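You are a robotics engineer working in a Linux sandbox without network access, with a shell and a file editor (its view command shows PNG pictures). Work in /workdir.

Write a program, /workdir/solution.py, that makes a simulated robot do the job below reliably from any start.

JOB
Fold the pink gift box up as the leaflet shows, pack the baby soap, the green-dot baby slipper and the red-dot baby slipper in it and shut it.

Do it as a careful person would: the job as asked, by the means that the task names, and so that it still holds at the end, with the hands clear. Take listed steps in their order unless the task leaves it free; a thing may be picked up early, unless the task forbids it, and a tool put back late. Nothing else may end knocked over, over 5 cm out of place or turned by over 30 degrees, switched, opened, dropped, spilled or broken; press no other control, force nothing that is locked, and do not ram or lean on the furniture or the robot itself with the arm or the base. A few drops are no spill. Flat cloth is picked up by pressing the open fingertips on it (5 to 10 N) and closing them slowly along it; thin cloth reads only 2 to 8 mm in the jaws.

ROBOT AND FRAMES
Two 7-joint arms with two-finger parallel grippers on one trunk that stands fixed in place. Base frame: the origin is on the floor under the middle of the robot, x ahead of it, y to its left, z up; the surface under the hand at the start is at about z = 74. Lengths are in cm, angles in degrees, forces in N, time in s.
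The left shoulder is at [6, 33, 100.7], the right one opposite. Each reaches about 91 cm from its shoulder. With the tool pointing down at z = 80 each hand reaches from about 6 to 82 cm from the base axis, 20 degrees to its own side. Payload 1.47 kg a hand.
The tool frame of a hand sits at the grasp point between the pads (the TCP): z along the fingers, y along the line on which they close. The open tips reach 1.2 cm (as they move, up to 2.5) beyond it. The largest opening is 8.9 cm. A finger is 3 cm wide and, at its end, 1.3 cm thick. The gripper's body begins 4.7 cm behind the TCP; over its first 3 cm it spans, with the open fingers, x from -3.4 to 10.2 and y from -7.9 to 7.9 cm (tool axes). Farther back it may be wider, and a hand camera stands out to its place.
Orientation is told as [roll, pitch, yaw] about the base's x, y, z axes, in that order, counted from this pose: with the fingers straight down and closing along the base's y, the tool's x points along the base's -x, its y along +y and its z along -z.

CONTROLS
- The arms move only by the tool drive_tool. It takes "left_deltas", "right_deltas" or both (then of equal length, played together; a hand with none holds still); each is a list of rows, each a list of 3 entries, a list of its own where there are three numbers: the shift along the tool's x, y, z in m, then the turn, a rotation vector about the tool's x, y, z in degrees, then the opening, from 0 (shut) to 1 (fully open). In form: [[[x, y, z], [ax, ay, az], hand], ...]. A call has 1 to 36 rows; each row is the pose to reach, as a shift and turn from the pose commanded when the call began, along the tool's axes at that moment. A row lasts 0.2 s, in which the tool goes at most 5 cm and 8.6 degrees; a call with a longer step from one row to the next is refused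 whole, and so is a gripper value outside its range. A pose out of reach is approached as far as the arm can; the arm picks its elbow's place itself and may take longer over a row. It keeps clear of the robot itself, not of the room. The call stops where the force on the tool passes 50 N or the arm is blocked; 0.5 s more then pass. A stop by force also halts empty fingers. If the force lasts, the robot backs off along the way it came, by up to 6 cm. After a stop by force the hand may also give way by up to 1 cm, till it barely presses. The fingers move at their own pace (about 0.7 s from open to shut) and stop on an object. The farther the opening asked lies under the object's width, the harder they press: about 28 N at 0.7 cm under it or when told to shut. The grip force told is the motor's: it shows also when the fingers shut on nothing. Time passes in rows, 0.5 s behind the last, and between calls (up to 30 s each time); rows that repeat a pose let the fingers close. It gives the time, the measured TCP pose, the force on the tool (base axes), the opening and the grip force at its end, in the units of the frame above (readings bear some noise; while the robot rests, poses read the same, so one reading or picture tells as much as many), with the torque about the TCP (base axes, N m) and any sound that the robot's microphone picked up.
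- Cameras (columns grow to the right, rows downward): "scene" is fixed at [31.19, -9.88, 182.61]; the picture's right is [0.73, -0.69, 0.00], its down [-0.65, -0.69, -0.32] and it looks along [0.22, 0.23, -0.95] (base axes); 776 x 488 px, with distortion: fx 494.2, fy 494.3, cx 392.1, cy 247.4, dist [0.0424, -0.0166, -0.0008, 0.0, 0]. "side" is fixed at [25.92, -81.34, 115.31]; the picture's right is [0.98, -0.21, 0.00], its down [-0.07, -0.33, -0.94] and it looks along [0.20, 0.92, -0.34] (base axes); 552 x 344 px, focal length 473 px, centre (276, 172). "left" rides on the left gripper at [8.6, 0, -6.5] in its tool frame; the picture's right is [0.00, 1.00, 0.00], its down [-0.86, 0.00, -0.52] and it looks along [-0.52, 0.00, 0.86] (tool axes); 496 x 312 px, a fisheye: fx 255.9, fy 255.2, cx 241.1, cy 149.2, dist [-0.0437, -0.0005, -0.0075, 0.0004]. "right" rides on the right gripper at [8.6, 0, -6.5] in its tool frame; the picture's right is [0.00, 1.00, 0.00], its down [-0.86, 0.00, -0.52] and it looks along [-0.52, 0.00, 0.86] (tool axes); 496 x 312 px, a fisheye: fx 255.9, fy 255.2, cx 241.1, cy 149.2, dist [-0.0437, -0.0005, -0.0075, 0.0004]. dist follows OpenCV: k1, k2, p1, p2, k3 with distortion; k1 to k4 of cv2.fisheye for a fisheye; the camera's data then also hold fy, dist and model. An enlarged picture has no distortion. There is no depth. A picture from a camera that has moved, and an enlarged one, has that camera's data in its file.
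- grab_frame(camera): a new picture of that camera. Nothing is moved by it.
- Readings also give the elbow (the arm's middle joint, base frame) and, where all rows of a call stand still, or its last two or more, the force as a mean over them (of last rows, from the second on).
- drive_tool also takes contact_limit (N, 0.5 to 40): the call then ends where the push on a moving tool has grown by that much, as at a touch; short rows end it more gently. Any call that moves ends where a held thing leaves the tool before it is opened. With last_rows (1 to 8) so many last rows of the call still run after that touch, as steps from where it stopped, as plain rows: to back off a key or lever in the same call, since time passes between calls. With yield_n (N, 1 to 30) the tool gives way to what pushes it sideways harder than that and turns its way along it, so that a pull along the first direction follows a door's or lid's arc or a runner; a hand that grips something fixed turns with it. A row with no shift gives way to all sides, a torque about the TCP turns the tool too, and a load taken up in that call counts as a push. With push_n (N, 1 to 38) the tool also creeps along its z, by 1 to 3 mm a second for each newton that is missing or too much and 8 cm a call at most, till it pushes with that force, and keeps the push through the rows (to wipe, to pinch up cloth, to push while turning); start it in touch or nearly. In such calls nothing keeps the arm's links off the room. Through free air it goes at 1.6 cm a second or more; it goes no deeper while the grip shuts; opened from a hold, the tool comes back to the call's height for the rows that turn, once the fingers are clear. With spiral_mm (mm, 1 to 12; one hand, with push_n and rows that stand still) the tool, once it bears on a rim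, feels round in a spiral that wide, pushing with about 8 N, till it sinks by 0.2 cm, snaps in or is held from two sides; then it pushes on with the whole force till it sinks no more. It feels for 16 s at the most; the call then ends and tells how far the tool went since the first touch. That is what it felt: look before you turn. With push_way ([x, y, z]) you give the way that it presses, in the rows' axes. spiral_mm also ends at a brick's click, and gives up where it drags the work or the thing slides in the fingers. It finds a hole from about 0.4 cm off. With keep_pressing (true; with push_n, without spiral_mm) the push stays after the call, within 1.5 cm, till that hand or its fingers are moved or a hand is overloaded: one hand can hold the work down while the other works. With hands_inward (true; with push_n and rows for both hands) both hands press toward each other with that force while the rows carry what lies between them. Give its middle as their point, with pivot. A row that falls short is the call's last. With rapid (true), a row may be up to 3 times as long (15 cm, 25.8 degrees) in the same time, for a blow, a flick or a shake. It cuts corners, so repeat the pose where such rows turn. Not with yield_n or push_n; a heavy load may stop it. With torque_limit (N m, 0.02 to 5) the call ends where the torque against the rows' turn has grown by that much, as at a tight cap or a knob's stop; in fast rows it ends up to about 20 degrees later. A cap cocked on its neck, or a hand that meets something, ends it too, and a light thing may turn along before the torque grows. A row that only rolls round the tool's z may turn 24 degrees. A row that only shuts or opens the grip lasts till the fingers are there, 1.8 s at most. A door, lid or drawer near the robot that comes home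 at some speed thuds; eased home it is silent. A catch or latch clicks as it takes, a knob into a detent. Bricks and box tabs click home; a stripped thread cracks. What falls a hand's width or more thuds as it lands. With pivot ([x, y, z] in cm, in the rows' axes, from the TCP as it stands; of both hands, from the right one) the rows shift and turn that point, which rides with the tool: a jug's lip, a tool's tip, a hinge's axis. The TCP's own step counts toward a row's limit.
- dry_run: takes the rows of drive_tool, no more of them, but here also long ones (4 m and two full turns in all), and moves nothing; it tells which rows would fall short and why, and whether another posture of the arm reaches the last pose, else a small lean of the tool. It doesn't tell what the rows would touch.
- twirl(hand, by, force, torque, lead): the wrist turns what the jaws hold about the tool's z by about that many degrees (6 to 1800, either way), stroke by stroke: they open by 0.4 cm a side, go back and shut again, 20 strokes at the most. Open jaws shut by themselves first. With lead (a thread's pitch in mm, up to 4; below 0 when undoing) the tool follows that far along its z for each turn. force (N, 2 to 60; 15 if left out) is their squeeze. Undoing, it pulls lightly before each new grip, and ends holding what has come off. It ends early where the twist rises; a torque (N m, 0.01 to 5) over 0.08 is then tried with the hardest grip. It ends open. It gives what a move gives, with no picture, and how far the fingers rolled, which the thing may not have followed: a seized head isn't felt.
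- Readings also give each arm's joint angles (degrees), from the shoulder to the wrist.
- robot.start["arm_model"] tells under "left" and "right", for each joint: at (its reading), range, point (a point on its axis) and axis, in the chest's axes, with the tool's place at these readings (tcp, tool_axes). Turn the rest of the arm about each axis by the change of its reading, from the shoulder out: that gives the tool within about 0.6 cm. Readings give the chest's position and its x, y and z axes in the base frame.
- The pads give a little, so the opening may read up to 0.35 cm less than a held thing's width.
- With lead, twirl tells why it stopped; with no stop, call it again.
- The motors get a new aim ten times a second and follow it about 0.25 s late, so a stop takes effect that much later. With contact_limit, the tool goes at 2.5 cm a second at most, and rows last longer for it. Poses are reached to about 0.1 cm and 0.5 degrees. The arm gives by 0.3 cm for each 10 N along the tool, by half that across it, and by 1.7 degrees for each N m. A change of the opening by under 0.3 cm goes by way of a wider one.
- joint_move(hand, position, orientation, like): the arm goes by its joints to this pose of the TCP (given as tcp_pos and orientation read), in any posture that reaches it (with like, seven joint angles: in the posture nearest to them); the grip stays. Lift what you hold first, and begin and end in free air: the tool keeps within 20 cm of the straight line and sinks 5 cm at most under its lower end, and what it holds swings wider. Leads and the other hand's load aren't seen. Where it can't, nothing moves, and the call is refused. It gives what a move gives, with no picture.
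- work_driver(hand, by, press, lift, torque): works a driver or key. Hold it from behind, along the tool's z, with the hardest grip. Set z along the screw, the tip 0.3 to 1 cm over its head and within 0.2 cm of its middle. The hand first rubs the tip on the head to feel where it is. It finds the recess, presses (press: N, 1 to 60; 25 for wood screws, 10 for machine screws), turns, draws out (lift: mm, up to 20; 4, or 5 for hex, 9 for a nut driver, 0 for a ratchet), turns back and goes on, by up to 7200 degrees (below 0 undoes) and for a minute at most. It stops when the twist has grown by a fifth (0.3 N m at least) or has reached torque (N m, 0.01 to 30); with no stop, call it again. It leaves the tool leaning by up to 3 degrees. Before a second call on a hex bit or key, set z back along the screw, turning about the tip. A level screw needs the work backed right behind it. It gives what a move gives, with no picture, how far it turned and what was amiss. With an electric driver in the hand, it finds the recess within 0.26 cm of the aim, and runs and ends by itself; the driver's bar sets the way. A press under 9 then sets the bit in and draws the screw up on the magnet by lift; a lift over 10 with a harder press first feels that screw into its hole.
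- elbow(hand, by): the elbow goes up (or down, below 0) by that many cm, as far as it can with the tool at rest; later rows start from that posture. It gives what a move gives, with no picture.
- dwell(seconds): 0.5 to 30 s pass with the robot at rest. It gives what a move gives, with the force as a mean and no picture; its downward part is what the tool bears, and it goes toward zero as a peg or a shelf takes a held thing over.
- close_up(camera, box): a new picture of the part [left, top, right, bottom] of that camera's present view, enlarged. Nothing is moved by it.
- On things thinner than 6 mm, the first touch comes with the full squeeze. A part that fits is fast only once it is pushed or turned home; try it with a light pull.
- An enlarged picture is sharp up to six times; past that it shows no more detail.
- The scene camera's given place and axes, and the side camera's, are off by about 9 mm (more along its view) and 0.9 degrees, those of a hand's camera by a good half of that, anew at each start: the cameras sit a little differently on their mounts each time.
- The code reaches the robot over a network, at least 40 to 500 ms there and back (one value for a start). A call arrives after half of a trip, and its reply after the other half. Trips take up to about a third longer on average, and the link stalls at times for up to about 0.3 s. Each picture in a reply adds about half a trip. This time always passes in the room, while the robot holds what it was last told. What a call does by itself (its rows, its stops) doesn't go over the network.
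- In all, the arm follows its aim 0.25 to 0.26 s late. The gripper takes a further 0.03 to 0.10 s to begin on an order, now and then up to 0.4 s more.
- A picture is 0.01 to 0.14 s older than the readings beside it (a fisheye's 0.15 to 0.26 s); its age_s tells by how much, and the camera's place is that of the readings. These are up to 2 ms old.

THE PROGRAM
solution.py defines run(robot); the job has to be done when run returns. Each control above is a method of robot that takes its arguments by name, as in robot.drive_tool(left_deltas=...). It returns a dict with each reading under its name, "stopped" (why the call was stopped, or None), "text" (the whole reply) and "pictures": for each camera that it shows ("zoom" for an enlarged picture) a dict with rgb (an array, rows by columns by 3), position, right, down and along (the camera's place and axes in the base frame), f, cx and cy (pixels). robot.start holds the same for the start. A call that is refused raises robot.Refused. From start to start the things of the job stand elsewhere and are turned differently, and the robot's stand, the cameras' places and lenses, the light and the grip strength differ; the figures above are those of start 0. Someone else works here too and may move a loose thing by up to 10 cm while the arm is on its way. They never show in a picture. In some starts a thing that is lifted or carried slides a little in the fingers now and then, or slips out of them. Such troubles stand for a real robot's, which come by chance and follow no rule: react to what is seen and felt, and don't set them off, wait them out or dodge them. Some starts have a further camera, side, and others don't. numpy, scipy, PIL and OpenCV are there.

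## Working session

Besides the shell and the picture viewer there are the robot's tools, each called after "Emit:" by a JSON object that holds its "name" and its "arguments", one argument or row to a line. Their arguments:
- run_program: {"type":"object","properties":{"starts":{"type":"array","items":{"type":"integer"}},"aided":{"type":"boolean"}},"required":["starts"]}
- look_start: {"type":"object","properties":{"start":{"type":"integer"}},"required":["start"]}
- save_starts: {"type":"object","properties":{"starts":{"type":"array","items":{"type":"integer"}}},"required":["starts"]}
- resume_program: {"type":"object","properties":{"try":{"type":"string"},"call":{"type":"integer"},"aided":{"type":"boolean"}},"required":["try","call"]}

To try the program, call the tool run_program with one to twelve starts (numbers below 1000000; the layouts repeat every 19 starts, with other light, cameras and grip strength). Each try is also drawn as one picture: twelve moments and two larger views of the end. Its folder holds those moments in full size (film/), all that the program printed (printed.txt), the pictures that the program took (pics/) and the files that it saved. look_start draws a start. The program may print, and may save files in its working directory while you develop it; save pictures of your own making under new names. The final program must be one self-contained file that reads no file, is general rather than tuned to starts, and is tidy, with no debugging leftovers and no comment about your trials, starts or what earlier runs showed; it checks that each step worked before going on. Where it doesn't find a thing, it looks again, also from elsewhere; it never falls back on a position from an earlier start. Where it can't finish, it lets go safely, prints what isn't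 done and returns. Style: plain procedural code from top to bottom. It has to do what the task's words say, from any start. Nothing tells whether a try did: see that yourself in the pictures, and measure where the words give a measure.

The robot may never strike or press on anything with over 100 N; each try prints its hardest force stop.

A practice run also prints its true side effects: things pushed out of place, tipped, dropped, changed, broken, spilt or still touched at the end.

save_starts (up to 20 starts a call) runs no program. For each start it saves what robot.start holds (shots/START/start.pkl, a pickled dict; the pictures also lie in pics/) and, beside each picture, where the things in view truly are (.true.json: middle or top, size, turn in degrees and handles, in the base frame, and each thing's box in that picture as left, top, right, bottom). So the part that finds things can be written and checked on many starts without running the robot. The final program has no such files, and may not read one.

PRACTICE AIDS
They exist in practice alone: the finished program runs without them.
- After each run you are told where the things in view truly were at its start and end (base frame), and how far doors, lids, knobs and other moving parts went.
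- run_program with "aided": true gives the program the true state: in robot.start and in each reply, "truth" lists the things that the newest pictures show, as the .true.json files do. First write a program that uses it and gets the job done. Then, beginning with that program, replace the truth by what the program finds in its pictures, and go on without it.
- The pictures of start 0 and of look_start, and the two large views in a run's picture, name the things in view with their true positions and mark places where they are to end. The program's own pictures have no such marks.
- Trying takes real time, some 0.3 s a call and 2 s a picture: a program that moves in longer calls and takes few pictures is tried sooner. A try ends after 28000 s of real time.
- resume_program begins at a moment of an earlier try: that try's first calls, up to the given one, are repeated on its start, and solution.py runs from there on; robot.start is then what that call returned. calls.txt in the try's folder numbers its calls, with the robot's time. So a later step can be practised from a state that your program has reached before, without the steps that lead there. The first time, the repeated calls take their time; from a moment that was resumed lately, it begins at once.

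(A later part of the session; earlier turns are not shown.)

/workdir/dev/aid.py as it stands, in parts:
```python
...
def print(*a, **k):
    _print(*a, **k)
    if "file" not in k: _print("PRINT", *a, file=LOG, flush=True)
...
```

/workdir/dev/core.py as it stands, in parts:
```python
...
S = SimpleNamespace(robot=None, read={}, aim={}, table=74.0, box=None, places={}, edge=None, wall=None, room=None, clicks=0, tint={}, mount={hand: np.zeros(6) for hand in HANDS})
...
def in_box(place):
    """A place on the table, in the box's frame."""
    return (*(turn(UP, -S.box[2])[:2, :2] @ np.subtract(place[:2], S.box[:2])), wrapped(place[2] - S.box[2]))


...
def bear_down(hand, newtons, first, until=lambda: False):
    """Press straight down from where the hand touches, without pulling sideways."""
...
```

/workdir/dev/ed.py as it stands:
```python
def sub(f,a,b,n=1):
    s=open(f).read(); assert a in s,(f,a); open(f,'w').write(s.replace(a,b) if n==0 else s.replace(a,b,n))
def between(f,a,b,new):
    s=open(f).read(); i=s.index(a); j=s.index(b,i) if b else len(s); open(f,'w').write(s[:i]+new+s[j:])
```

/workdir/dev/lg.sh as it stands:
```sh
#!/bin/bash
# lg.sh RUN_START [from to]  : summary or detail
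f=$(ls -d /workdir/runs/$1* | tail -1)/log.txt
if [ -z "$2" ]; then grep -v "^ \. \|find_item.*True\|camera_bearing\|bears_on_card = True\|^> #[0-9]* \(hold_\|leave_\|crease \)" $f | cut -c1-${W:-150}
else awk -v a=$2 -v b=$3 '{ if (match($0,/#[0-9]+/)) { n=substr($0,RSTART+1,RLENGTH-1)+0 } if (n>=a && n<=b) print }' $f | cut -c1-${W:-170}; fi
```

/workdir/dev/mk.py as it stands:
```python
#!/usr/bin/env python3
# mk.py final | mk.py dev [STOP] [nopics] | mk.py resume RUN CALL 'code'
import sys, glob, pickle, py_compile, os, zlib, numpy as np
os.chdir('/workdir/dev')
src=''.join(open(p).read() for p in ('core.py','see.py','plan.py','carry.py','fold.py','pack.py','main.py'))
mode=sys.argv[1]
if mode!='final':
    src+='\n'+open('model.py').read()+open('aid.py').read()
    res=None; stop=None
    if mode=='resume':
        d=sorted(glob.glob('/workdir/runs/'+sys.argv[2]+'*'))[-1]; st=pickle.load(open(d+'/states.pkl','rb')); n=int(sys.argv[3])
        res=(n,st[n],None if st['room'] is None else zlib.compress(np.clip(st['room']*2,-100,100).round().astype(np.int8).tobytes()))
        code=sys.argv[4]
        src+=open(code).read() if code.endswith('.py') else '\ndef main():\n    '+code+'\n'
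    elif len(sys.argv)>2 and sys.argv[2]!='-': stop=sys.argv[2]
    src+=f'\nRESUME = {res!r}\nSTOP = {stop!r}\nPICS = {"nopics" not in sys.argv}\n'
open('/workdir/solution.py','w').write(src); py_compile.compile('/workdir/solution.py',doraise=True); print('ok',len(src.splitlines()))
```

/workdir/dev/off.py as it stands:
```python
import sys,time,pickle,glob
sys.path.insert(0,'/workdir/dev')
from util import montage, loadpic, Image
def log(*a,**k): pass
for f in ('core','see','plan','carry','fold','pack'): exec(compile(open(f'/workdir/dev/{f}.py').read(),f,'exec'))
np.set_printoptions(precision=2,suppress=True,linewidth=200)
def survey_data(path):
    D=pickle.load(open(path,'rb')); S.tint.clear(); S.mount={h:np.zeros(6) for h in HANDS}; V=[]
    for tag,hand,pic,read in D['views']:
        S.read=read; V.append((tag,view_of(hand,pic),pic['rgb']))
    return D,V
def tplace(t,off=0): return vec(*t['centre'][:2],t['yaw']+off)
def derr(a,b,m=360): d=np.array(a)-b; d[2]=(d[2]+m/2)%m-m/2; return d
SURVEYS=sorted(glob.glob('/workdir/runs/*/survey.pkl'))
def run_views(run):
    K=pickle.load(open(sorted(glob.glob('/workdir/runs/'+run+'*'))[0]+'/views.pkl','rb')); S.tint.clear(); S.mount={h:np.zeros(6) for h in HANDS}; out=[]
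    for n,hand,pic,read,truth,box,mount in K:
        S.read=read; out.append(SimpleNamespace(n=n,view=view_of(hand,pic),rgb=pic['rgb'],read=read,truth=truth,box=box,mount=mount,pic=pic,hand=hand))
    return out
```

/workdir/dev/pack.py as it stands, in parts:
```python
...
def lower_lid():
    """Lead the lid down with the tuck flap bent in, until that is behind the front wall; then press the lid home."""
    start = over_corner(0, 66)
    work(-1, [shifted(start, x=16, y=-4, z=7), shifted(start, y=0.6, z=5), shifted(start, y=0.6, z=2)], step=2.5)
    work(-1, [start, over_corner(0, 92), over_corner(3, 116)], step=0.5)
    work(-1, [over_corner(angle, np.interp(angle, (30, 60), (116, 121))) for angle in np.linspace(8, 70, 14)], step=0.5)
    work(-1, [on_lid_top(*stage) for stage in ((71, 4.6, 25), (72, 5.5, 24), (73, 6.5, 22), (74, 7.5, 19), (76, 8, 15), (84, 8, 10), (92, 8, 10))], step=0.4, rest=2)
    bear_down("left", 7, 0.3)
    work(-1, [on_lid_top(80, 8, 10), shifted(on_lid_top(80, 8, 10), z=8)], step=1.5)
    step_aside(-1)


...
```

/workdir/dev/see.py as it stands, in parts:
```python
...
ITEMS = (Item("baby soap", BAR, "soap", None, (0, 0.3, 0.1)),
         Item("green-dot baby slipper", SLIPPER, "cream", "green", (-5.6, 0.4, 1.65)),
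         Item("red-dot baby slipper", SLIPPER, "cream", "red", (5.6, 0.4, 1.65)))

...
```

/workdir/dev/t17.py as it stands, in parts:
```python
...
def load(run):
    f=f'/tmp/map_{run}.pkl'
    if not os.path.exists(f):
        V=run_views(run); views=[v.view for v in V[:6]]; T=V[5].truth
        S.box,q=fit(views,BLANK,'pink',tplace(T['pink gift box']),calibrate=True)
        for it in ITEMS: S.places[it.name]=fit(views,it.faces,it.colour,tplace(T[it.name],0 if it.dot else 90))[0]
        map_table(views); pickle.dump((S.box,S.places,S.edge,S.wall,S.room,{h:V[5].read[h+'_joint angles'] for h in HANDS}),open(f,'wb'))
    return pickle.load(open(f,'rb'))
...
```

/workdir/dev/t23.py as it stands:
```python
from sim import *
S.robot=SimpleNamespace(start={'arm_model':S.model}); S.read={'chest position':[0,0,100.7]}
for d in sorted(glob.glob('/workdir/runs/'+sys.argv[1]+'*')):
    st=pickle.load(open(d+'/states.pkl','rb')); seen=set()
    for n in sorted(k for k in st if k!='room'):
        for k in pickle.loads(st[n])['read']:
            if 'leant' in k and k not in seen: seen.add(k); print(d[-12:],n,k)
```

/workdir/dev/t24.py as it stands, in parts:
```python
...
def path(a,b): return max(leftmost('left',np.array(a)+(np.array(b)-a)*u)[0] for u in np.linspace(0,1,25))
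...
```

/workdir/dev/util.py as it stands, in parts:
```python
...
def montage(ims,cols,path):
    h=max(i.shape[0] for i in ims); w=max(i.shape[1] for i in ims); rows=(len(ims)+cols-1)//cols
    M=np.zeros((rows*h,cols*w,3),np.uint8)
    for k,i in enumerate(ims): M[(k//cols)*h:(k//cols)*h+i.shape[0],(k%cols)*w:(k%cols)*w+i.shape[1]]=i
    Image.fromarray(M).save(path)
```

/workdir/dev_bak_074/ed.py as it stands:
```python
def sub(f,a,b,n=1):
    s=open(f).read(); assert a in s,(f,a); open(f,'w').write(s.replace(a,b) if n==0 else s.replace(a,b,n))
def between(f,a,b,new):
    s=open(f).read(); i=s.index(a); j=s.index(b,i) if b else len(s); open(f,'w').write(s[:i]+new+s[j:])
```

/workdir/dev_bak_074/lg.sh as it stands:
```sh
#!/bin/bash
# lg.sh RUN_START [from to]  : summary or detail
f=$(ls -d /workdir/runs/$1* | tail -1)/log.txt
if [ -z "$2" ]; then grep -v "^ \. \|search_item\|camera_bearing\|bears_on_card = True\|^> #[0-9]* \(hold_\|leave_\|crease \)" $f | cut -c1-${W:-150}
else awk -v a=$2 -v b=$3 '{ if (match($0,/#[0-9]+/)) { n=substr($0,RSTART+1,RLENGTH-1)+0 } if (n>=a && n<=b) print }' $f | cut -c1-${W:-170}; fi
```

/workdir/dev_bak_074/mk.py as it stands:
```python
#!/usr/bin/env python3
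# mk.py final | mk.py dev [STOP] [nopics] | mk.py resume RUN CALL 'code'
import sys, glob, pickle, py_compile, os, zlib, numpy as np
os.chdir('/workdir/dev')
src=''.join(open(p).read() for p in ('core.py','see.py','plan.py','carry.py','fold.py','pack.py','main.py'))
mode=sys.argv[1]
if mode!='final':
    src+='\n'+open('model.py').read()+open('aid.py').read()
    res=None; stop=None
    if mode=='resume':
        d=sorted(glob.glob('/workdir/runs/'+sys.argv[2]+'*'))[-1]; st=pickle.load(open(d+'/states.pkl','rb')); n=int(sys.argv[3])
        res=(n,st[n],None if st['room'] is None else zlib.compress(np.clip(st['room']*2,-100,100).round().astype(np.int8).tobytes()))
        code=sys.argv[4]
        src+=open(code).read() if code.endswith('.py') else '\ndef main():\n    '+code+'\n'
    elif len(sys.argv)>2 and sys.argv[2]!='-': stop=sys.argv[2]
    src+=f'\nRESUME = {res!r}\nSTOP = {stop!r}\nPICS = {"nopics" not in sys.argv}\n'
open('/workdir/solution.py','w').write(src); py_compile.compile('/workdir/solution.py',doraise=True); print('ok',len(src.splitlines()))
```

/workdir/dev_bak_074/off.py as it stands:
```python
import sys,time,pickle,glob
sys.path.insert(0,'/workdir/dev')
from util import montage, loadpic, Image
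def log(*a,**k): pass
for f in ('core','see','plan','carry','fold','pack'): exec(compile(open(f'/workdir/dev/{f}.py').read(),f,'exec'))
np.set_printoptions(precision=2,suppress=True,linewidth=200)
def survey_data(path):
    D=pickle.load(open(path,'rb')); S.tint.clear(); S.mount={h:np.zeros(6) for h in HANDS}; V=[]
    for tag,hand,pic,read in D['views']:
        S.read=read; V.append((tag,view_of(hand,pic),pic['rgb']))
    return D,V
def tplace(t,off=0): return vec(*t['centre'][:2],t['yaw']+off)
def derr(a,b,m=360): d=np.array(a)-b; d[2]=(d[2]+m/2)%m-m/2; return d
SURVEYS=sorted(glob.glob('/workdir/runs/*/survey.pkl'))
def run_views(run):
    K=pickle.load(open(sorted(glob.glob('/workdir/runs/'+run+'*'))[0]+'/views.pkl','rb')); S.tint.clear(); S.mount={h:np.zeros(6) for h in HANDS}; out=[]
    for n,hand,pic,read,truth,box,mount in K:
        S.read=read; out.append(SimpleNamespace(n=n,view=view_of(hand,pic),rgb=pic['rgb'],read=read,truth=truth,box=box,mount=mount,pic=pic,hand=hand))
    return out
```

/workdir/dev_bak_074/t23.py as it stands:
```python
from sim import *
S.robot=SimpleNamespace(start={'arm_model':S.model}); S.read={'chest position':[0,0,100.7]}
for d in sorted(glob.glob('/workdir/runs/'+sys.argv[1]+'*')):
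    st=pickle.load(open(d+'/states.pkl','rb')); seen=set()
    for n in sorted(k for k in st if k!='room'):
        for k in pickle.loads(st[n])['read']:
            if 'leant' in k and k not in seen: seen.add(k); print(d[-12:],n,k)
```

View /workdir/v.png

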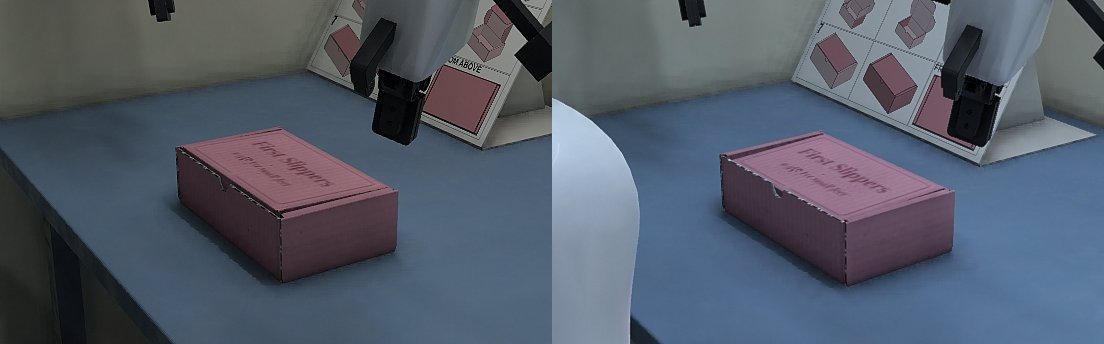

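```bash
cd /workdir/dev; cat > t31.py <<'EOF'
from off import *
for d in sorted(sum([glob.glob('/workdir/runs/'+p+'*') for p in sys.argv[1:]],[])):
    try: K=pickle.load(open(d+'/views.pkl','rb'))
    except Exception: continue
    if 'lower_lid' not in open(d+'/log.txt').read(): continue
    T=K[-2][4]; b=T['pink gift box']; ins=[t for k,t in T.items() if k=='inside'][0]; S.box=(*ins['centre'][:2],b['yaw'])
    print(d[-12:],' | '.join(f"{np.round(in_box((*T[it.name]['centre'][:2],T[it.name]['yaw'])),1)} z{T[it.name]['centre'][2]} t{T[it.name]['tilt']}" for it in ITEMS))
EOF
python3 t31.py 071 074; python3 - <<'EOF'
import sys; sys.path.insert(0,'/workdir/dev')
from off import *
ims=[]
for r in ('074_start119','074_start121','074_start124'):
    V=run_views(r); ims.append(V[-2].rgb)
montage(ims,3,'/workdir/v.png')
EOF
```

```text
Traceback (most recent call last):
  File "/workdir/dev/t31.py", line 6, in <module>
    T=K[-2][4]; b=T['pink gift box']; ins=[t for k,t in T.items() if k=='inside'][0]; S.box=(*ins['centre'][:2],b['yaw'])
                                                                                              ~~~^^^^^^^^^^
KeyError: 'centre'
```

View /workdir/v.png

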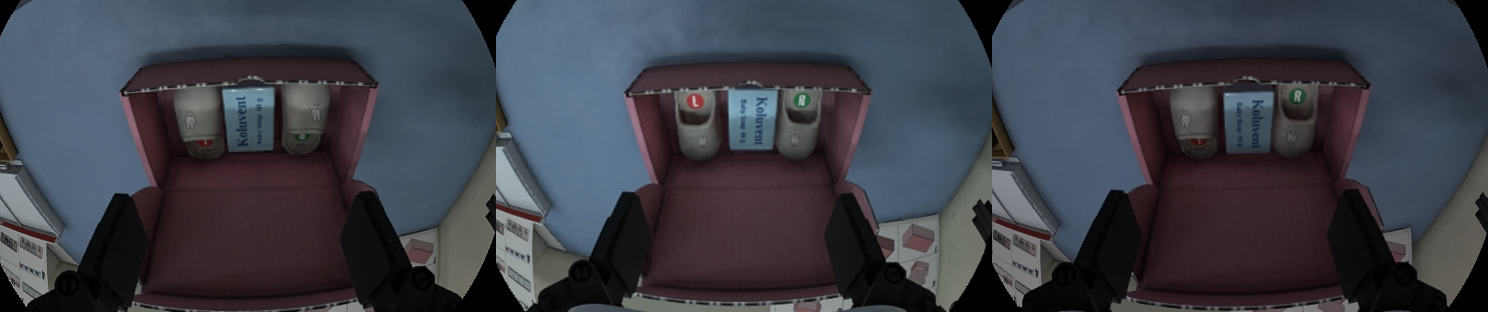

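```bash
cd /workdir/dev; sed -i "s/ins\['centre'\]/ins['top']/" t31.py; python3 t31.py 071 074; W=170 ./lg.sh 074_start119 290 345 | grep -v "^ \. .*\(joint\)" | cut -c1-110 | grep -v "j\[.*w8.8" | head -60
```

```text
071_start101 [  0.1  -0.4 -90. ] z75.5 t0 | [  -5.9    0.  -180. ] z75.9 t0 | [   5.2   -0.1 -179. ] z75.9 t0
071_start103 [  0.1  -0.5 -90. ] z75.5 t0 | [ -5.5  -0.1 178. ] z75.9 t0 | [   5.4   -0.1 -177. ] z75.9 t0
071_start108 [-0.  -0.2 91. ] z75.5 t0 | [ -5.5  -0.1 179. ] z75.9 t0 | [5.2 0.  2. ] z75.9 t0
071_start110 [-0.2 -0.1 90. ] z75.5 t0 | [-5.3 -0.3 -1. ] z75.9 t0 | [  5.5  -0.1 179. ] z75.9 t0
071_start112 [ 0.1 -0.4 90. ] z75.5 t0 | [ -5.7  -0.  179. ] z75.9 t0 | [   5.4   -0.1 -180. ] z75.9 t0
/071_start95 [-0.1 -0.4 90. ] z75.5 t0 | [-5.9 -0.4  0. ] z75.9 t0 | [   5.4   -0.1 -179. ] z75.9 t0
/071_start98 [  0.2  -0.3 -90. ] z75.5 t0 | [  -5.5   -0.2 -180. ] z75.9 t0 | [ 5.8 -0.2  1. ] z75.9 t0
/071_start99 [-0.1 -0.5 90. ] z75.5 t0 | [-5.2 -0.3 -1. ] z75.9 t0 | [   5.4   -0.1 -179. ] z75.9 t0
074_start115 [-0.  -0.4 90. ] z75.5 t0 | [-5.6 -0.3  0. ] z75.9 t0 | [5.6 0.  0. ] z75.9 t0
074_start116 [ -0.   -0.3 -90. ] z75.5 t0 | [-5.7 -0.2  0. ] z75.9 t0 | [32.2 10.2  6. ] z75.6 t0
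074_start119 [ -0.   -0.5 -89. ] z75.5 t0 | [-5.9 -0.5  0. ] z75.9 t0 | [ 5.2 -0.1  1. ] z75.9 t0
074_start121 [-0.4 -0.8 89. ] z75.5 t0 | [ -5.7  -0.1 179. ] z75.9 t0 | [  5.7  -0.1 179. ] z75.9 t0
074_start124 [-0.4 -0.1 89. ] z75.5 t0 | [ -5.6  -0.1 179. ] z75.9 t0 | [ 5.3 -0.2 -1. ] z75.9 t0
074_start126 [-0.  -0.6 90. ] z75.5 t0 | [ -5.9   0.  179. ] z75.9 t0 | [   5.3   -0.1 -179. ] z75.9 t0
074_start130 [  0.3  -0.4 -88. ] z75.5 t0 | [  -5.5   -0.1 -180. ] z75.9 t0 | [   5.4   -0.1 -179. ] z75.9 t0
#290 pack t=630 box[0.1 -0.1 0.1] 0/0 back=89 front=85 Lbear=90 Lfear=90 Linner=93 Louter=90 Ltop=87 Rbear=90 
> #290 pack green
> #290 pick left green 9
 #290 camera_bearing left = 1.64
 #293 search_item green = (39.50 38.50 90) 0.87
 #293 fit cream = (39.84 38.62 90.23) 1.00
 #293 camera_bearing left = 0.23
 . #295 drive t=637 L[-33.85 -7.06 6.83] F[-0.4 -0.2 0.4] w8.87 j[-12 -3 3 146 -2 45 -7]
 #297 fit cream = (39.86 38.58 89.77) 1.00
 . #298 drive t=640 L[-33.76 -7.24 5.16] F[-0. 0.4 -0.1] w7.35 j[-12 -2 3 147 -2 43 -7]
 . #299 drive t=642 L[-33.75 -7.21 1.64] F[-0.4 1. -0.3] w7.35 j[-12 4 3 148 -3 36 -6]
 . #300 drive t=644 L[-33.74 -7.28 1.12] F[-0. -0. -0.2] w4.95 j[-12 4 3 148 -3 36 -7]
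 . #301 drive t=646 L[-33.79 -7.17 10.17] F[0.8 1.1 -0.7] w4.95 j[-11 -9 3 144 -1 53 -8]
 . #302 drive t=651 L[-28.91 -4.05 10.13] F[0.5 -0.7 0.3] w4.95 j[ 5 -14 -3 151 -12 38 -120]
 . #303 drive t=651 L[-28.92 -4.06 10.13] F[-0. 0.1 -0.3] w4.95 j[ 5 -14 -3 151 -12 38 -120]
> #303 put_in -1 green
 . #304 drive t=654 L[-5.8 -3.88 10.27] F[-0.7 -0. 0.3] w4.95 j[ 24 -3 8 140 -7 36 -142]
 . #305 drive t=656 L[-5.69 -2.02 9.2 ] F[0.4 -0.1 -0.3] w4.95 j[ 24 1 8 138 -8 35 -143]
 #307 fit cream = (44.57 10.46 -88.98 7.92) 0.98
 #307 fit cream = (44.20 10.82 96.86 8.64) 0.68
 #307 fit pink = (46.94 4.94 -90.66) 0.68
 . #308 drive t=659 L[-5.62 0.85 8.64] F[-0.4 0.7 -0.2] w4.95 j[ 22 6 7 133 -8 34 -145]
 . #309 drive t=662 L[-5.65 0.64 3.1 ] F[-1.1 -0.5 -0.4] w4.95 j[ 23 14 6 135 -12 25 -141]
 . #310 drive t=664 L[-5.62 0.65 8.82] F[-0.5 0.7 0. ] w5.91 j[ 22 6 8 133 -8 34 -145]
> #310 look_into_box -1
 . #311 drive t=665 L[0.07 -5.26 18.29] F[-0.4 -1. -0.1] w8.89 j[ 27 -6 13 130 -5 49 -138]
 . #314 drive t=669 L[-28.75 -4.25 15.13] F[-0.4 0.6 -0.8] w8.89 j[ 6 -18 -4 148 -10 46 -122]
 . #315 drive t=671 L[-24.94 -1.39 17.99] F[0.3 0.8 0.1] w8.89 j[ 8 -14 -1 139 -9 51 -118]
 . #317 drive t=677 L[-22.07 -2.02 17.03] F[-0.1 0.1 0.1] w0.0 j[-1 -12 2 136 18 57 49]
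 #317 fit pink = (47.28 5.19 -91.60) 0.66
 #317 colour_share cream = 0.85
 #317 lies_in_box green = True
#318 pack t=677 box[0.1 -0.2 0.1] -0/0 back=89 front=85 Lbear=90 Lfear=90 Linner=93 Louter=90 Ltop=87 Rbear=90
> #318 pack red-d
> #319 pick right red-d 9
 #319 camera_bearing right = 0.55
 #322 search_item red-d = (60.00 -26.00 90) 0.81
 #322 fit cream = (60.36 -26.06 90.31) 0.98
 #322 camera_bearing right = 0.31
 . #324 drive t=689 R[30.57 14.16 6.57] F[0.4 0.9 0.3] w8.87 j[7 32 0 98 1 59 6]
 #326 fit cream = (60.45 -26.10 90.20) 0.99
 . #327 drive t=692 R[30.83 14.1 4.99] F[-0.5 0.3 0.2] w7.36 j[7 32 0 98 1 58 6]
 . #328 drive t=694 R[30.81 13.99 1.45] F[-0.5 -0.2 0.8] w7.36 j[7 36 0 99 1 53 6]
 . #329 drive t=696 R[30.81 13.93 0.97] F[-0.1 0.1 0.3] w5.03 j[7 36 0 99 1 53 6]
 . #330 drive t=698 R[31.01 14.06 10.03] F[0.5 0.6 -0.7] w5.01 j[7 28 0 96 1 65 6]
 . #331 drive t=702 R[29.04 13.57 10.07] F[0.6 -0.3 -0.1] w5.01 j[ -5 20 18 111 -18 48 -104]
 . #332 drive t=704 R[28.99 -4.03 9.94] F[0.5 -0.3 -0.3] w5.01 j[ -3 -11 21 148 -6 40 -106]
> #332 put_in 1 red-d
 . #333 drive t=706 R[5.48 -3.99 10.23] F[0.5 0.5 0.1] w5.01 j[ 12 10 32 126 -17 41 -122]
 . #334 drive t=707 R[5.41 -1.97 9.17] F[-0.9 -1.1 0.2] w5.01 j[ 12 14 31 123 -20 41 -122]
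 #336 fit cream = (45.27 -0.08 -94.90 8.04) 0.91
 #336 fit cream = (44.98 -0.32 82.60 8.62) 0.69
 #336 fit pink = (47.31 5.36 -91.67) 0.70
 . #337 drive t=710 R[5.56 0.3 8.72] F[-0.4 0.1 0.2] w5.01 j[ 12 18 30 119 -21 41 -123]
 . #338 drive t=712 R[5.64 0.29 2.95] F[-0.9 -0.1 -0.3] w5.01 j[ 14 25 26 120 -28 34 -118]
 . #339 drive t=714 R[5.51 0.25 8.77] F[-0.5 0.3 0.5] w6.04 j[ 11 18 30 119 -22 41 -122]
> #339 look_into_box 1
 . #340 drive t=716 R[0.09 -5.15 17.94] F[-0. 0.8 -0.2] w8.89 j[ 16 11 36 113 -16 54 -119]
 . #343 drive t=720 R[29.04 -4.3 15. ] F[1. 0.3 0.2] w8.89 j[ 0 -16 18 145 -3 48 -109]
 . #344 drive t=721 R[25.11 -1.37 17.89] F[-0.1 0.3 0.3] w8.89 j[ 1 -10 21 134 -5 53 -104]
```

```bash
cd /workdir/dev; python3 - <<'EOF'
from ed import *
sub('see.py','(-5.6, 0.4, 1.65)','(-5.6, 0.5, 1.65)'); sub('see.py','(5.6, 0.4, 1.65)','(5.6, 0.5, 1.65)')
sub('pack.py','bear_down("left", 7, 0.3)','bear_down("left", 12, 0.5)')
EOF
python3 mk.py dev survey nopics
```

```text
ok 1404
```

Emit:
{"name": "run_program", "arguments": {
  "starts": [117,102,125],
  "aided": true
}}

```text
start 117: the program ran to its end; ended at 29 s after 21 calls; force stops 0; side effects: none; picture: runs/078_start117/film.png
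truly, at the start (base frame, cm): pink gift box middle [51.9, -2.0, 74.1], turned 124.0 degrees; baby soap middle [72.6, 30.2, 75.2], turned 13.0 degrees; pink gift box inside top [51.6, -2.2, 74.3], turned 124.0 degrees; green-dot baby slipper middle [55.2, 37.7, 75.6], turned 163.0 degrees; red-dot baby slipper middle [52.5, -24.6, 75.6], turned 83.0 degrees; pink gift box left lid wing middle [43.5, -22.2, 74.1], turned to 0.0 degrees (shut 90.0, open 0.0); pink gift box lid middle [36.8, -12.3, 74.1], turned to -0.0 degrees (shut 90.0, open 0.0); pink gift box back wall middle [44.3, -7.2, 74.1], turned to -0.0 degrees (shut 90.0, open 0.0); pink gift box left back ear middle [51.9, -18.0, 74.1], turned to 0.0 degrees (shut 90.0, open 0.0); pink gift box tuck flap middle [29.7, -17.2, 74.1], turned to -0.0 degrees (shut 90.0, open 0.0); pink gift box left outer wall middle [59.7, -13.5, 74.1], turned to 0.0 degrees (shut 90.0, open 0.0); pink gift box left wall top middle [61.7, -16.3, 74.1], turned to 0.0 degrees (shut 90.0, open 0.0); small left-foot black cat slipper middle [48.8, -36.1, 77.0], turned 94.0 degrees; pink gift box right lid wing middle [30.0, -2.5, 74.1], turned to 0.0 degrees (shut 90.0, open 0.0); pink gift box right front ear middle [51.9, 14.1, 74.1], turned to -0.0 degrees (shut 90.0, open 0.0); pink gift box left inner wall middle [63.5, -19.0, 74.1], turned to 0.0 degrees (shut 90.0, open 0.0)
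truly, at the end (base frame, cm): pink gift box middle [51.9, -2.0, 74.1], turned 124.0 degrees; baby soap middle [72.6, 30.2, 75.2], turned 13.0 degrees; pink gift box inside top [51.6, -2.2, 74.3], turned 124.0 degrees; green-dot baby slipper middle [55.2, 37.7, 75.6], turned 163.0 degrees; red-dot baby slipper middle [52.5, -24.6, 75.6], turned 83.0 degrees; pink gift box left lid wing middle [43.5, -22.2, 74.1], turned to 0.0 degrees (shut 90.0, open 0.0); pink gift box left back ear middle [51.9, -18.0, 74.1], turned to 0.0 degrees (shut 90.0, open 0.0); pink gift box right front ear middle [51.9, 14.1, 74.1], turned to -0.0 degrees (shut 90.0, open 0.0); pink gift box right inner wall middle [40.3, 15.0, 74.1], turned to 0.0 degrees (shut 90.0, open 0.0); pink gift box right wall top middle [42.1, 12.3, 74.1], turned to 0.0 degrees (shut 90.0, open 0.0); pink gift box right outer wall middle [44.0, 9.5, 74.1], turned to 0.0 degrees (shut 90.0, open 0.0); pink gift box lid middle [36.8, -12.3, 74.1], turned to -0.0 degrees (shut 90.0, open 0.0); pink gift box back wall middle [44.3, -7.2, 74.1], turned to -0.0 degrees (shut 90.0, open 0.0); small left-foot black cat slipper middle [48.8, -36.1, 77.0], turned 94.0 degrees; pink gift box left outer wall middle [59.7, -13.5, 74.1], turned to 0.0 degrees (shut 90.0, open 0.0); pink gift box left wall top middle [61.7, -16.3, 74.1], turned to 0.0 degrees (shut 90.0, open 0.0)
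truly, parts that move: pink gift box left lid wing turns from 90 (shut) to 0 (open) degrees: 0 at the start, 0 to 0 on the way, 0 at the end; pink gift box lid turns from 90 (shut) to 0 (open) degrees: -0 at the start, -0 to -0 on the way, -0 at the end; pink gift box back wall turns from 90 (shut) to 0 (open) degrees: -0 at the start, -0 to -0 on the way, -0 at the end; pink gift box left back ear turns from 90 (shut) to 0 (open) degrees: 0 at the start, 0 to 0 on the way, 0 at the end; pink gift box tuck flap turns from 90 (shut) to 0 (open) degrees: -0 at the start, -0 to -0 on the way, -0 at the end; pink gift box left outer wall turns from 90 (shut) to 0 (open) degrees: 0 at the start, 0 to 0 on the way, 0 at the end; pink gift box left wall top turns from 90 (shut) to 0 (open) degrees: 0 at the start, 0 to 0 on the way, 0 at the end; pink gift box right lid wing turns from 90 (shut) to 0 (open) degrees: 0 at the start, 0 to 0 on the way, 0 at the end

start 102: the program ran to its end; ended at 28 s after 21 calls; force stops 0; side effects: none; picture: runs/078_start102/film.png
truly, at the start (base frame, cm): pink gift box middle [40.3, -2.9, 74.1], turned -80.0 degrees; baby soap middle [54.3, 24.0, 75.2], turned -176.0 degrees; pink gift box inside top [40.7, -2.9, 74.3], turned -80.0 degrees; green-dot baby slipper middle [43.7, 37.6, 75.6], turned 172.0 degrees; red-dot baby slipper middle [26.2, -25.0, 75.6], turned 19.0 degrees; pink gift box left back ear middle [46.9, 11.7, 74.1], turned to 0.0 degrees (shut 90.0, open 0.0); pink gift box left inner wall middle [36.7, 17.4, 74.1], turned to 0.0 degrees (shut 90.0, open 0.0); pink gift box left lid wing middle [56.3, 12.1, 74.1], turned to 0.0 degrees (shut 90.0, open 0.0); pink gift box left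 wall top middle [37.2, 14.1, 74.1], turned to 0.0 degrees (shut 90.0, open 0.0); pink gift box left outer wall middle [37.8, 10.8, 74.1], turned to 0.0 degrees (shut 90.0, open 0.0); pink gift box right outer wall middle [42.7, -16.6, 74.1], turned to 0.0 degrees (shut 90.0, open 0.0); pink gift box right wall top middle [43.3, -19.9, 74.1], turned to 0.0 degrees (shut 90.0, open 0.0); pink gift box right back ear middle [51.5, -14.4, 74.1], turned to 0.0 degrees (shut 90.0, open 0.0); pink gift box right inner wall middle [43.9, -23.2, 74.1], turned to 0.0 degrees (shut 90.0, open 0.0); pink gift box right front ear middle [33.7, -17.5, 74.1], turned to -0.0 degrees (shut 90.0, open 0.0); pink gift box back wall middle [49.4, -1.3, 74.1], turned to -0.0 degrees (shut 90.0, open 0.0)
truly, at the end (base frame, cm): pink gift box middle [40.3, -2.9, 74.1], turned -80.0 degrees; baby soap middle [54.3, 24.0, 75.2], turned -176.0 degrees; pink gift box inside top [40.7, -2.9, 74.3], turned -80.0 degrees; green-dot baby slipper middle [43.7, 37.6, 75.6], turned 172.0 degrees; red-dot baby slipper middle [26.2, -25.0, 75.6], turned 19.0 degrees; pink gift box right wall top middle [43.3, -19.9, 74.1], turned to 0.0 degrees (shut 90.0, open 0.0); pink gift box right inner wall middle [43.9, -23.2, 74.1], turned to 0.0 degrees (shut 90.0, open 0.0); pink gift box right outer wall middle [42.7, -16.6, 74.1], turned to 0.0 degrees (shut 90.0, open 0.0); pink gift box right back ear middle [51.5, -14.4, 74.1], turned to 0.0 degrees (shut 90.0, open 0.0); pink gift box left back ear middle [46.9, 11.7, 74.1], turned to 0.0 degrees (shut 90.0, open 0.0); pink gift box left inner wall middle [36.7, 17.4, 74.1], turned to 0.0 degrees (shut 90.0, open 0.0); pink gift box left wall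 top middle [37.2, 14.1, 74.1], turned to 0.0 degrees (shut 90.0, open 0.0); pink gift box left lid wing middle [56.3, 12.1, 74.1], turned to 0.0 degrees (shut 90.0, open 0.0); pink gift box left outer wall middle [37.8, 10.8, 74.1], turned to 0.0 degrees (shut 90.0, open 0.0); pink gift box right front ear middle [33.7, -17.5, 74.1], turned to -0.0 degrees (shut 90.0, open 0.0); pink gift box right lid wing middle [60.5, -11.5, 74.1], turned to 0.0 degrees (shut 90.0, open 0.0)
truly, parts that move: pink gift box left back ear turns from 90 (shut) to 0 (open) degrees: 0 at the start, 0 to 0 on the way, 0 at the end; pink gift box left inner wall turns from 90 (shut) to 0 (open) degrees: 0 at the start, 0 to 0 on the way, 0 at the end; pink gift box left lid wing turns from 90 (shut) to 0 (open) degrees: 0 at the start, 0 to 0 on the way, 0 at the end; pink gift box left wall top turns from 90 (shut) to 0 (open) degrees: 0 at the start, 0 to 0 on the way, 0 at the end; pink gift box left outer wall turns from 90 (shut) to 0 (open) degrees: 0 at the start, 0 to 0 on the way, 0 at the end; pink gift box right outer wall turns from 90 (shut) to 0 (open) degrees: 0 at the start, 0 to 0 on the way, 0 at the end; pink gift box right wall top turns from 90 (shut) to 0 (open) degrees: 0 at the start, 0 to 0 on the way, 0 at the end; pink gift box right back ear turns from 90 (shut) to 0 (open) degrees: 0 at the start, 0 to 0 on the way, 0 at the end

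start 125: the program ran to its end; ended at 29 s after 20 calls; force stops 0; side effects: none; picture: runs/078_start125/film.png
truly, at the start (base frame, cm): pink gift box middle [43.2, 9.1, 74.1], turned -98.0 degrees; baby soap middle [54.8, 37.0, 75.2], turned 115.0 degrees; pink gift box inside top [43.6, 9.0, 74.3], turned -98.0 degrees; green-dot baby slipper middle [35.0, 43.3, 75.6], turned 17.0 degrees; red-dot baby slipper middle [40.6, -25.1, 75.6], turned -81.0 degrees; pink gift box left inner wall middle [46.1, 29.5, 74.1], turned to 0.0 degrees (shut 90.0, open 0.0); pink gift box left wall top middle [45.6, 26.2, 74.1], turned to 0.0 degrees (shut 90.0, open 0.0); pink gift box left outer wall middle [45.1, 22.8, 74.1], turned to 0.0 degrees (shut 90.0, open 0.0); pink gift box left front ear middle [36.0, 23.4, 74.1], turned to -0.0 degrees (shut 90.0, open 0.0); pink gift box right back ear middle [50.3, -5.3, 74.1], turned to 0.0 degrees (shut 90.0, open 0.0); pink gift box right outer wall middle [41.2, -4.7, 74.1], turned to 0.0 degrees (shut 90.0, open 0.0); pink gift box left back ear middle [54.0, 20.9, 74.1], turned to 0.0 degrees (shut 90.0, open 0.0); pink gift box right wall top middle [40.8, -8.1, 74.1], turned to 0.0 degrees (shut 90.0, open 0.0); pink gift box back wall middle [52.3, 7.8, 74.1], turned to -0.0 degrees (shut 90.0, open 0.0); pink gift box right inner wall middle [40.3, -11.4, 74.1], turned to 0.0 degrees (shut 90.0, open 0.0); pink gift box right front ear middle [32.4, -2.8, 74.1], turned to -0.0 degrees (shut 90.0, open 0.0)
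truly, at the end (base frame, cm): pink gift box middle [43.2, 9.1, 74.1], turned -98.0 degrees; baby soap middle [54.8, 37.0, 75.2], turned 115.0 degrees; pink gift box inside top [43.6, 9.0, 74.3], turned -98.0 degrees; green-dot baby slipper middle [35.0, 43.3, 75.6], turned 17.0 degrees; red-dot baby slipper middle [40.6, -25.1, 75.6], turned -81.0 degrees; pink gift box left outer wall middle [45.1, 22.8, 74.1], turned to 0.0 degrees (shut 90.0, open 0.0); pink gift box left wall top middle [45.6, 26.2, 74.1], turned to 0.0 degrees (shut 90.0, open 0.0); pink gift box left back ear middle [54.0, 20.9, 74.1], turned to 0.0 degrees (shut 90.0, open 0.0); pink gift box left inner wall middle [46.1, 29.5, 74.1], turned to 0.0 degrees (shut 90.0, open 0.0); pink gift box right inner wall middle [40.3, -11.4, 74.1], turned to 0.0 degrees (shut 90.0, open 0.0); pink gift box left front ear middle [36.0, 23.4, 74.1], turned to -0.0 degrees (shut 90.0, open 0.0); pink gift box back wall middle [52.3, 7.8, 74.1], turned to -0.0 degrees (shut 90.0, open 0.0); small left-foot black cat slipper middle [43.8, -36.1, 77.0], turned 94.0 degrees; pink gift box right wall top middle [40.8, -8.1, 74.1], turned to 0.0 degrees (shut 90.0, open 0.0); pink gift box right back ear middle [50.3, -5.3, 74.1], turned to 0.0 degrees (shut 90.0, open 0.0); pink gift box front wall middle [34.1, 10.3, 74.1], turned to 0.0 degrees (shut 90.0, open 0.0)
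truly, parts that move: pink gift box left inner wall turns from 90 (shut) to 0 (open) degrees: 0 at the start, 0 to 0 on the way, 0 at the end; pink gift box left wall top turns from 90 (shut) to 0 (open) degrees: 0 at the start, 0 to 0 on the way, 0 at the end; pink gift box left outer wall turns from 90 (shut) to 0 (open) degrees: 0 at the start, 0 to 0 on the way, 0 at the end; pink gift box left front ear turns from 90 (shut) to 0 (open) degrees: -0 at the start, -0 to -0 on the way, -0 at the end; pink gift box right back ear turns from 90 (shut) to 0 (open) degrees: 0 at the start, 0 to 0 on the way, 0 at the end; pink gift box right outer wall turns from 90 (shut) to 0 (open) degrees: 0 at the start, 0 to 0 on the way, 0 at the end; pink gift box left back ear turns from 90 (shut) to 0 (open) degrees: 0 at the start, 0 to 0 on the way, 0 at the end; pink gift box right wall top turns from 90 (shut) to 0 (open) degrees: 0 at the start, 0 to 0 on the way, 0 at the end
```

```bash
cd /workdir/dev; for s in 117 102 125; do ./lg.sh 078_start$s 0 6; ./lg.sh 078_start$s | tail -5; done; python3 t23.py 078
```

```text
 . #1 elbow t=1 L[55.88 31.74 27.27] F[-0.4 -1.2 0. ] w8.88 j[112 -14 -104 102 -14 75 -168]
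  !! #1 left hand out of reach, approached as far as the arm can row 1
> #1 survey
 . #2 drive t=3 L[55.89 31.7 27.27] F[0.1 0. 0.1] w8.88 j[112 -14 -104 102 -14 75 -168]
 . #3 drive t=4 R[43.62 -15.47 26.57] F[-0.1 0.1 -0. ] w8.88 j[ 83 -20 -51 121 -16 73 -141]
 . #4 joint t=8 R[50.78 -24.52 37.3 ] F[-0.2 -0.1 -1.4] w8.88 j[11 -24 -2 123 5 57 -13]
 . #5 joint t=12 L[50.81 24.57 37.35] F[0.5 -0.7 -0.3] w8.88 j[-18 -26 20 123 19 59 -24]
> #1 survey
 #21 fit pink = (51.73 -1.97 124.48) 0.99
 #21 fit soap = (72.99 30.40 -77.05) 0.80
 #21 fit cream = (55.09 37.26 163.90) 1.00
 #21 fit cream = (52.42 -24.38 81.91) 0.91
 . #1 elbow t=1 L[49.7 28.08 23.81] F[-0.4 -0.1 0.1] w8.88 j[ 69 -13 -58 120 -12 67 -164]
  !! #1 left hand out of reach, approached as far as the arm can row 1
> #1 survey
 . #2 drive t=2 L[49.71 28.1 23.82] F[0.1 -0.1 -0.1] w8.88 j[ 69 -13 -58 120 -12 67 -164]
 . #3 drive t=4 R[43.91 -14.7 31.61] F[0.1 -0.1 -0.1] w8.87 j[ 87 -20 -51 112 -16 81 -140]
 . #4 joint t=7 R[50.73 -24.51 37.36] F[-0.3 0.4 0.2] w8.87 j[ 9 -24 -1 124 6 56 -14]
 . #5 joint t=11 L[50.77 24.53 37.32] F[0.1 0.7 0.1] w8.88 j[-18 -26 21 123 19 58 -23]
> #1 survey
 #21 fit pink = (40.30 -2.91 -80.11) 0.99
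 #21 fit soap = (54.37 23.92 -86.89) 0.89
 #21 fit cream = (43.87 37.28 172.18) 1.00
 #21 fit cream = (26.18 -24.83 15.55) 0.83
> #0 survey
 . #1 drive t=2 L[42.96 31.67 30.16] F[-0.3 0.3 0.1] w8.87 j[-67 -40 50 122 30 87 154]
 . #2 drive t=3 R[46.28 -0.55 32.63] F[0.2 -0.1 0. ] w8.86 j[ 27 8 13 89 -2 83 -140]
 . #3 joint t=6 R[50.7 -24.52 37.33] F[0.7 -0.4 -0.3] w8.86 j[ 8 -24 1 124 6 56 -14]
 . #4 joint t=11 L[50.71 24.58 37.32] F[0.3 0.4 -0.5] w8.87 j[-17 -26 20 123 18 59 -23]
> #0 survey
 #20 fit pink = (43.10 9.12 -97.80) 0.99
 #20 fit soap = (54.51 37.16 25.10) 0.77
 #20 fit cream = (34.95 42.90 20.25) 1.00
 #20 fit cream = (40.66 -24.95 -81.60) 0.92
```

```bash
cd /workdir/dev; python3 mk.py dev
```

```text
ok 1404
```

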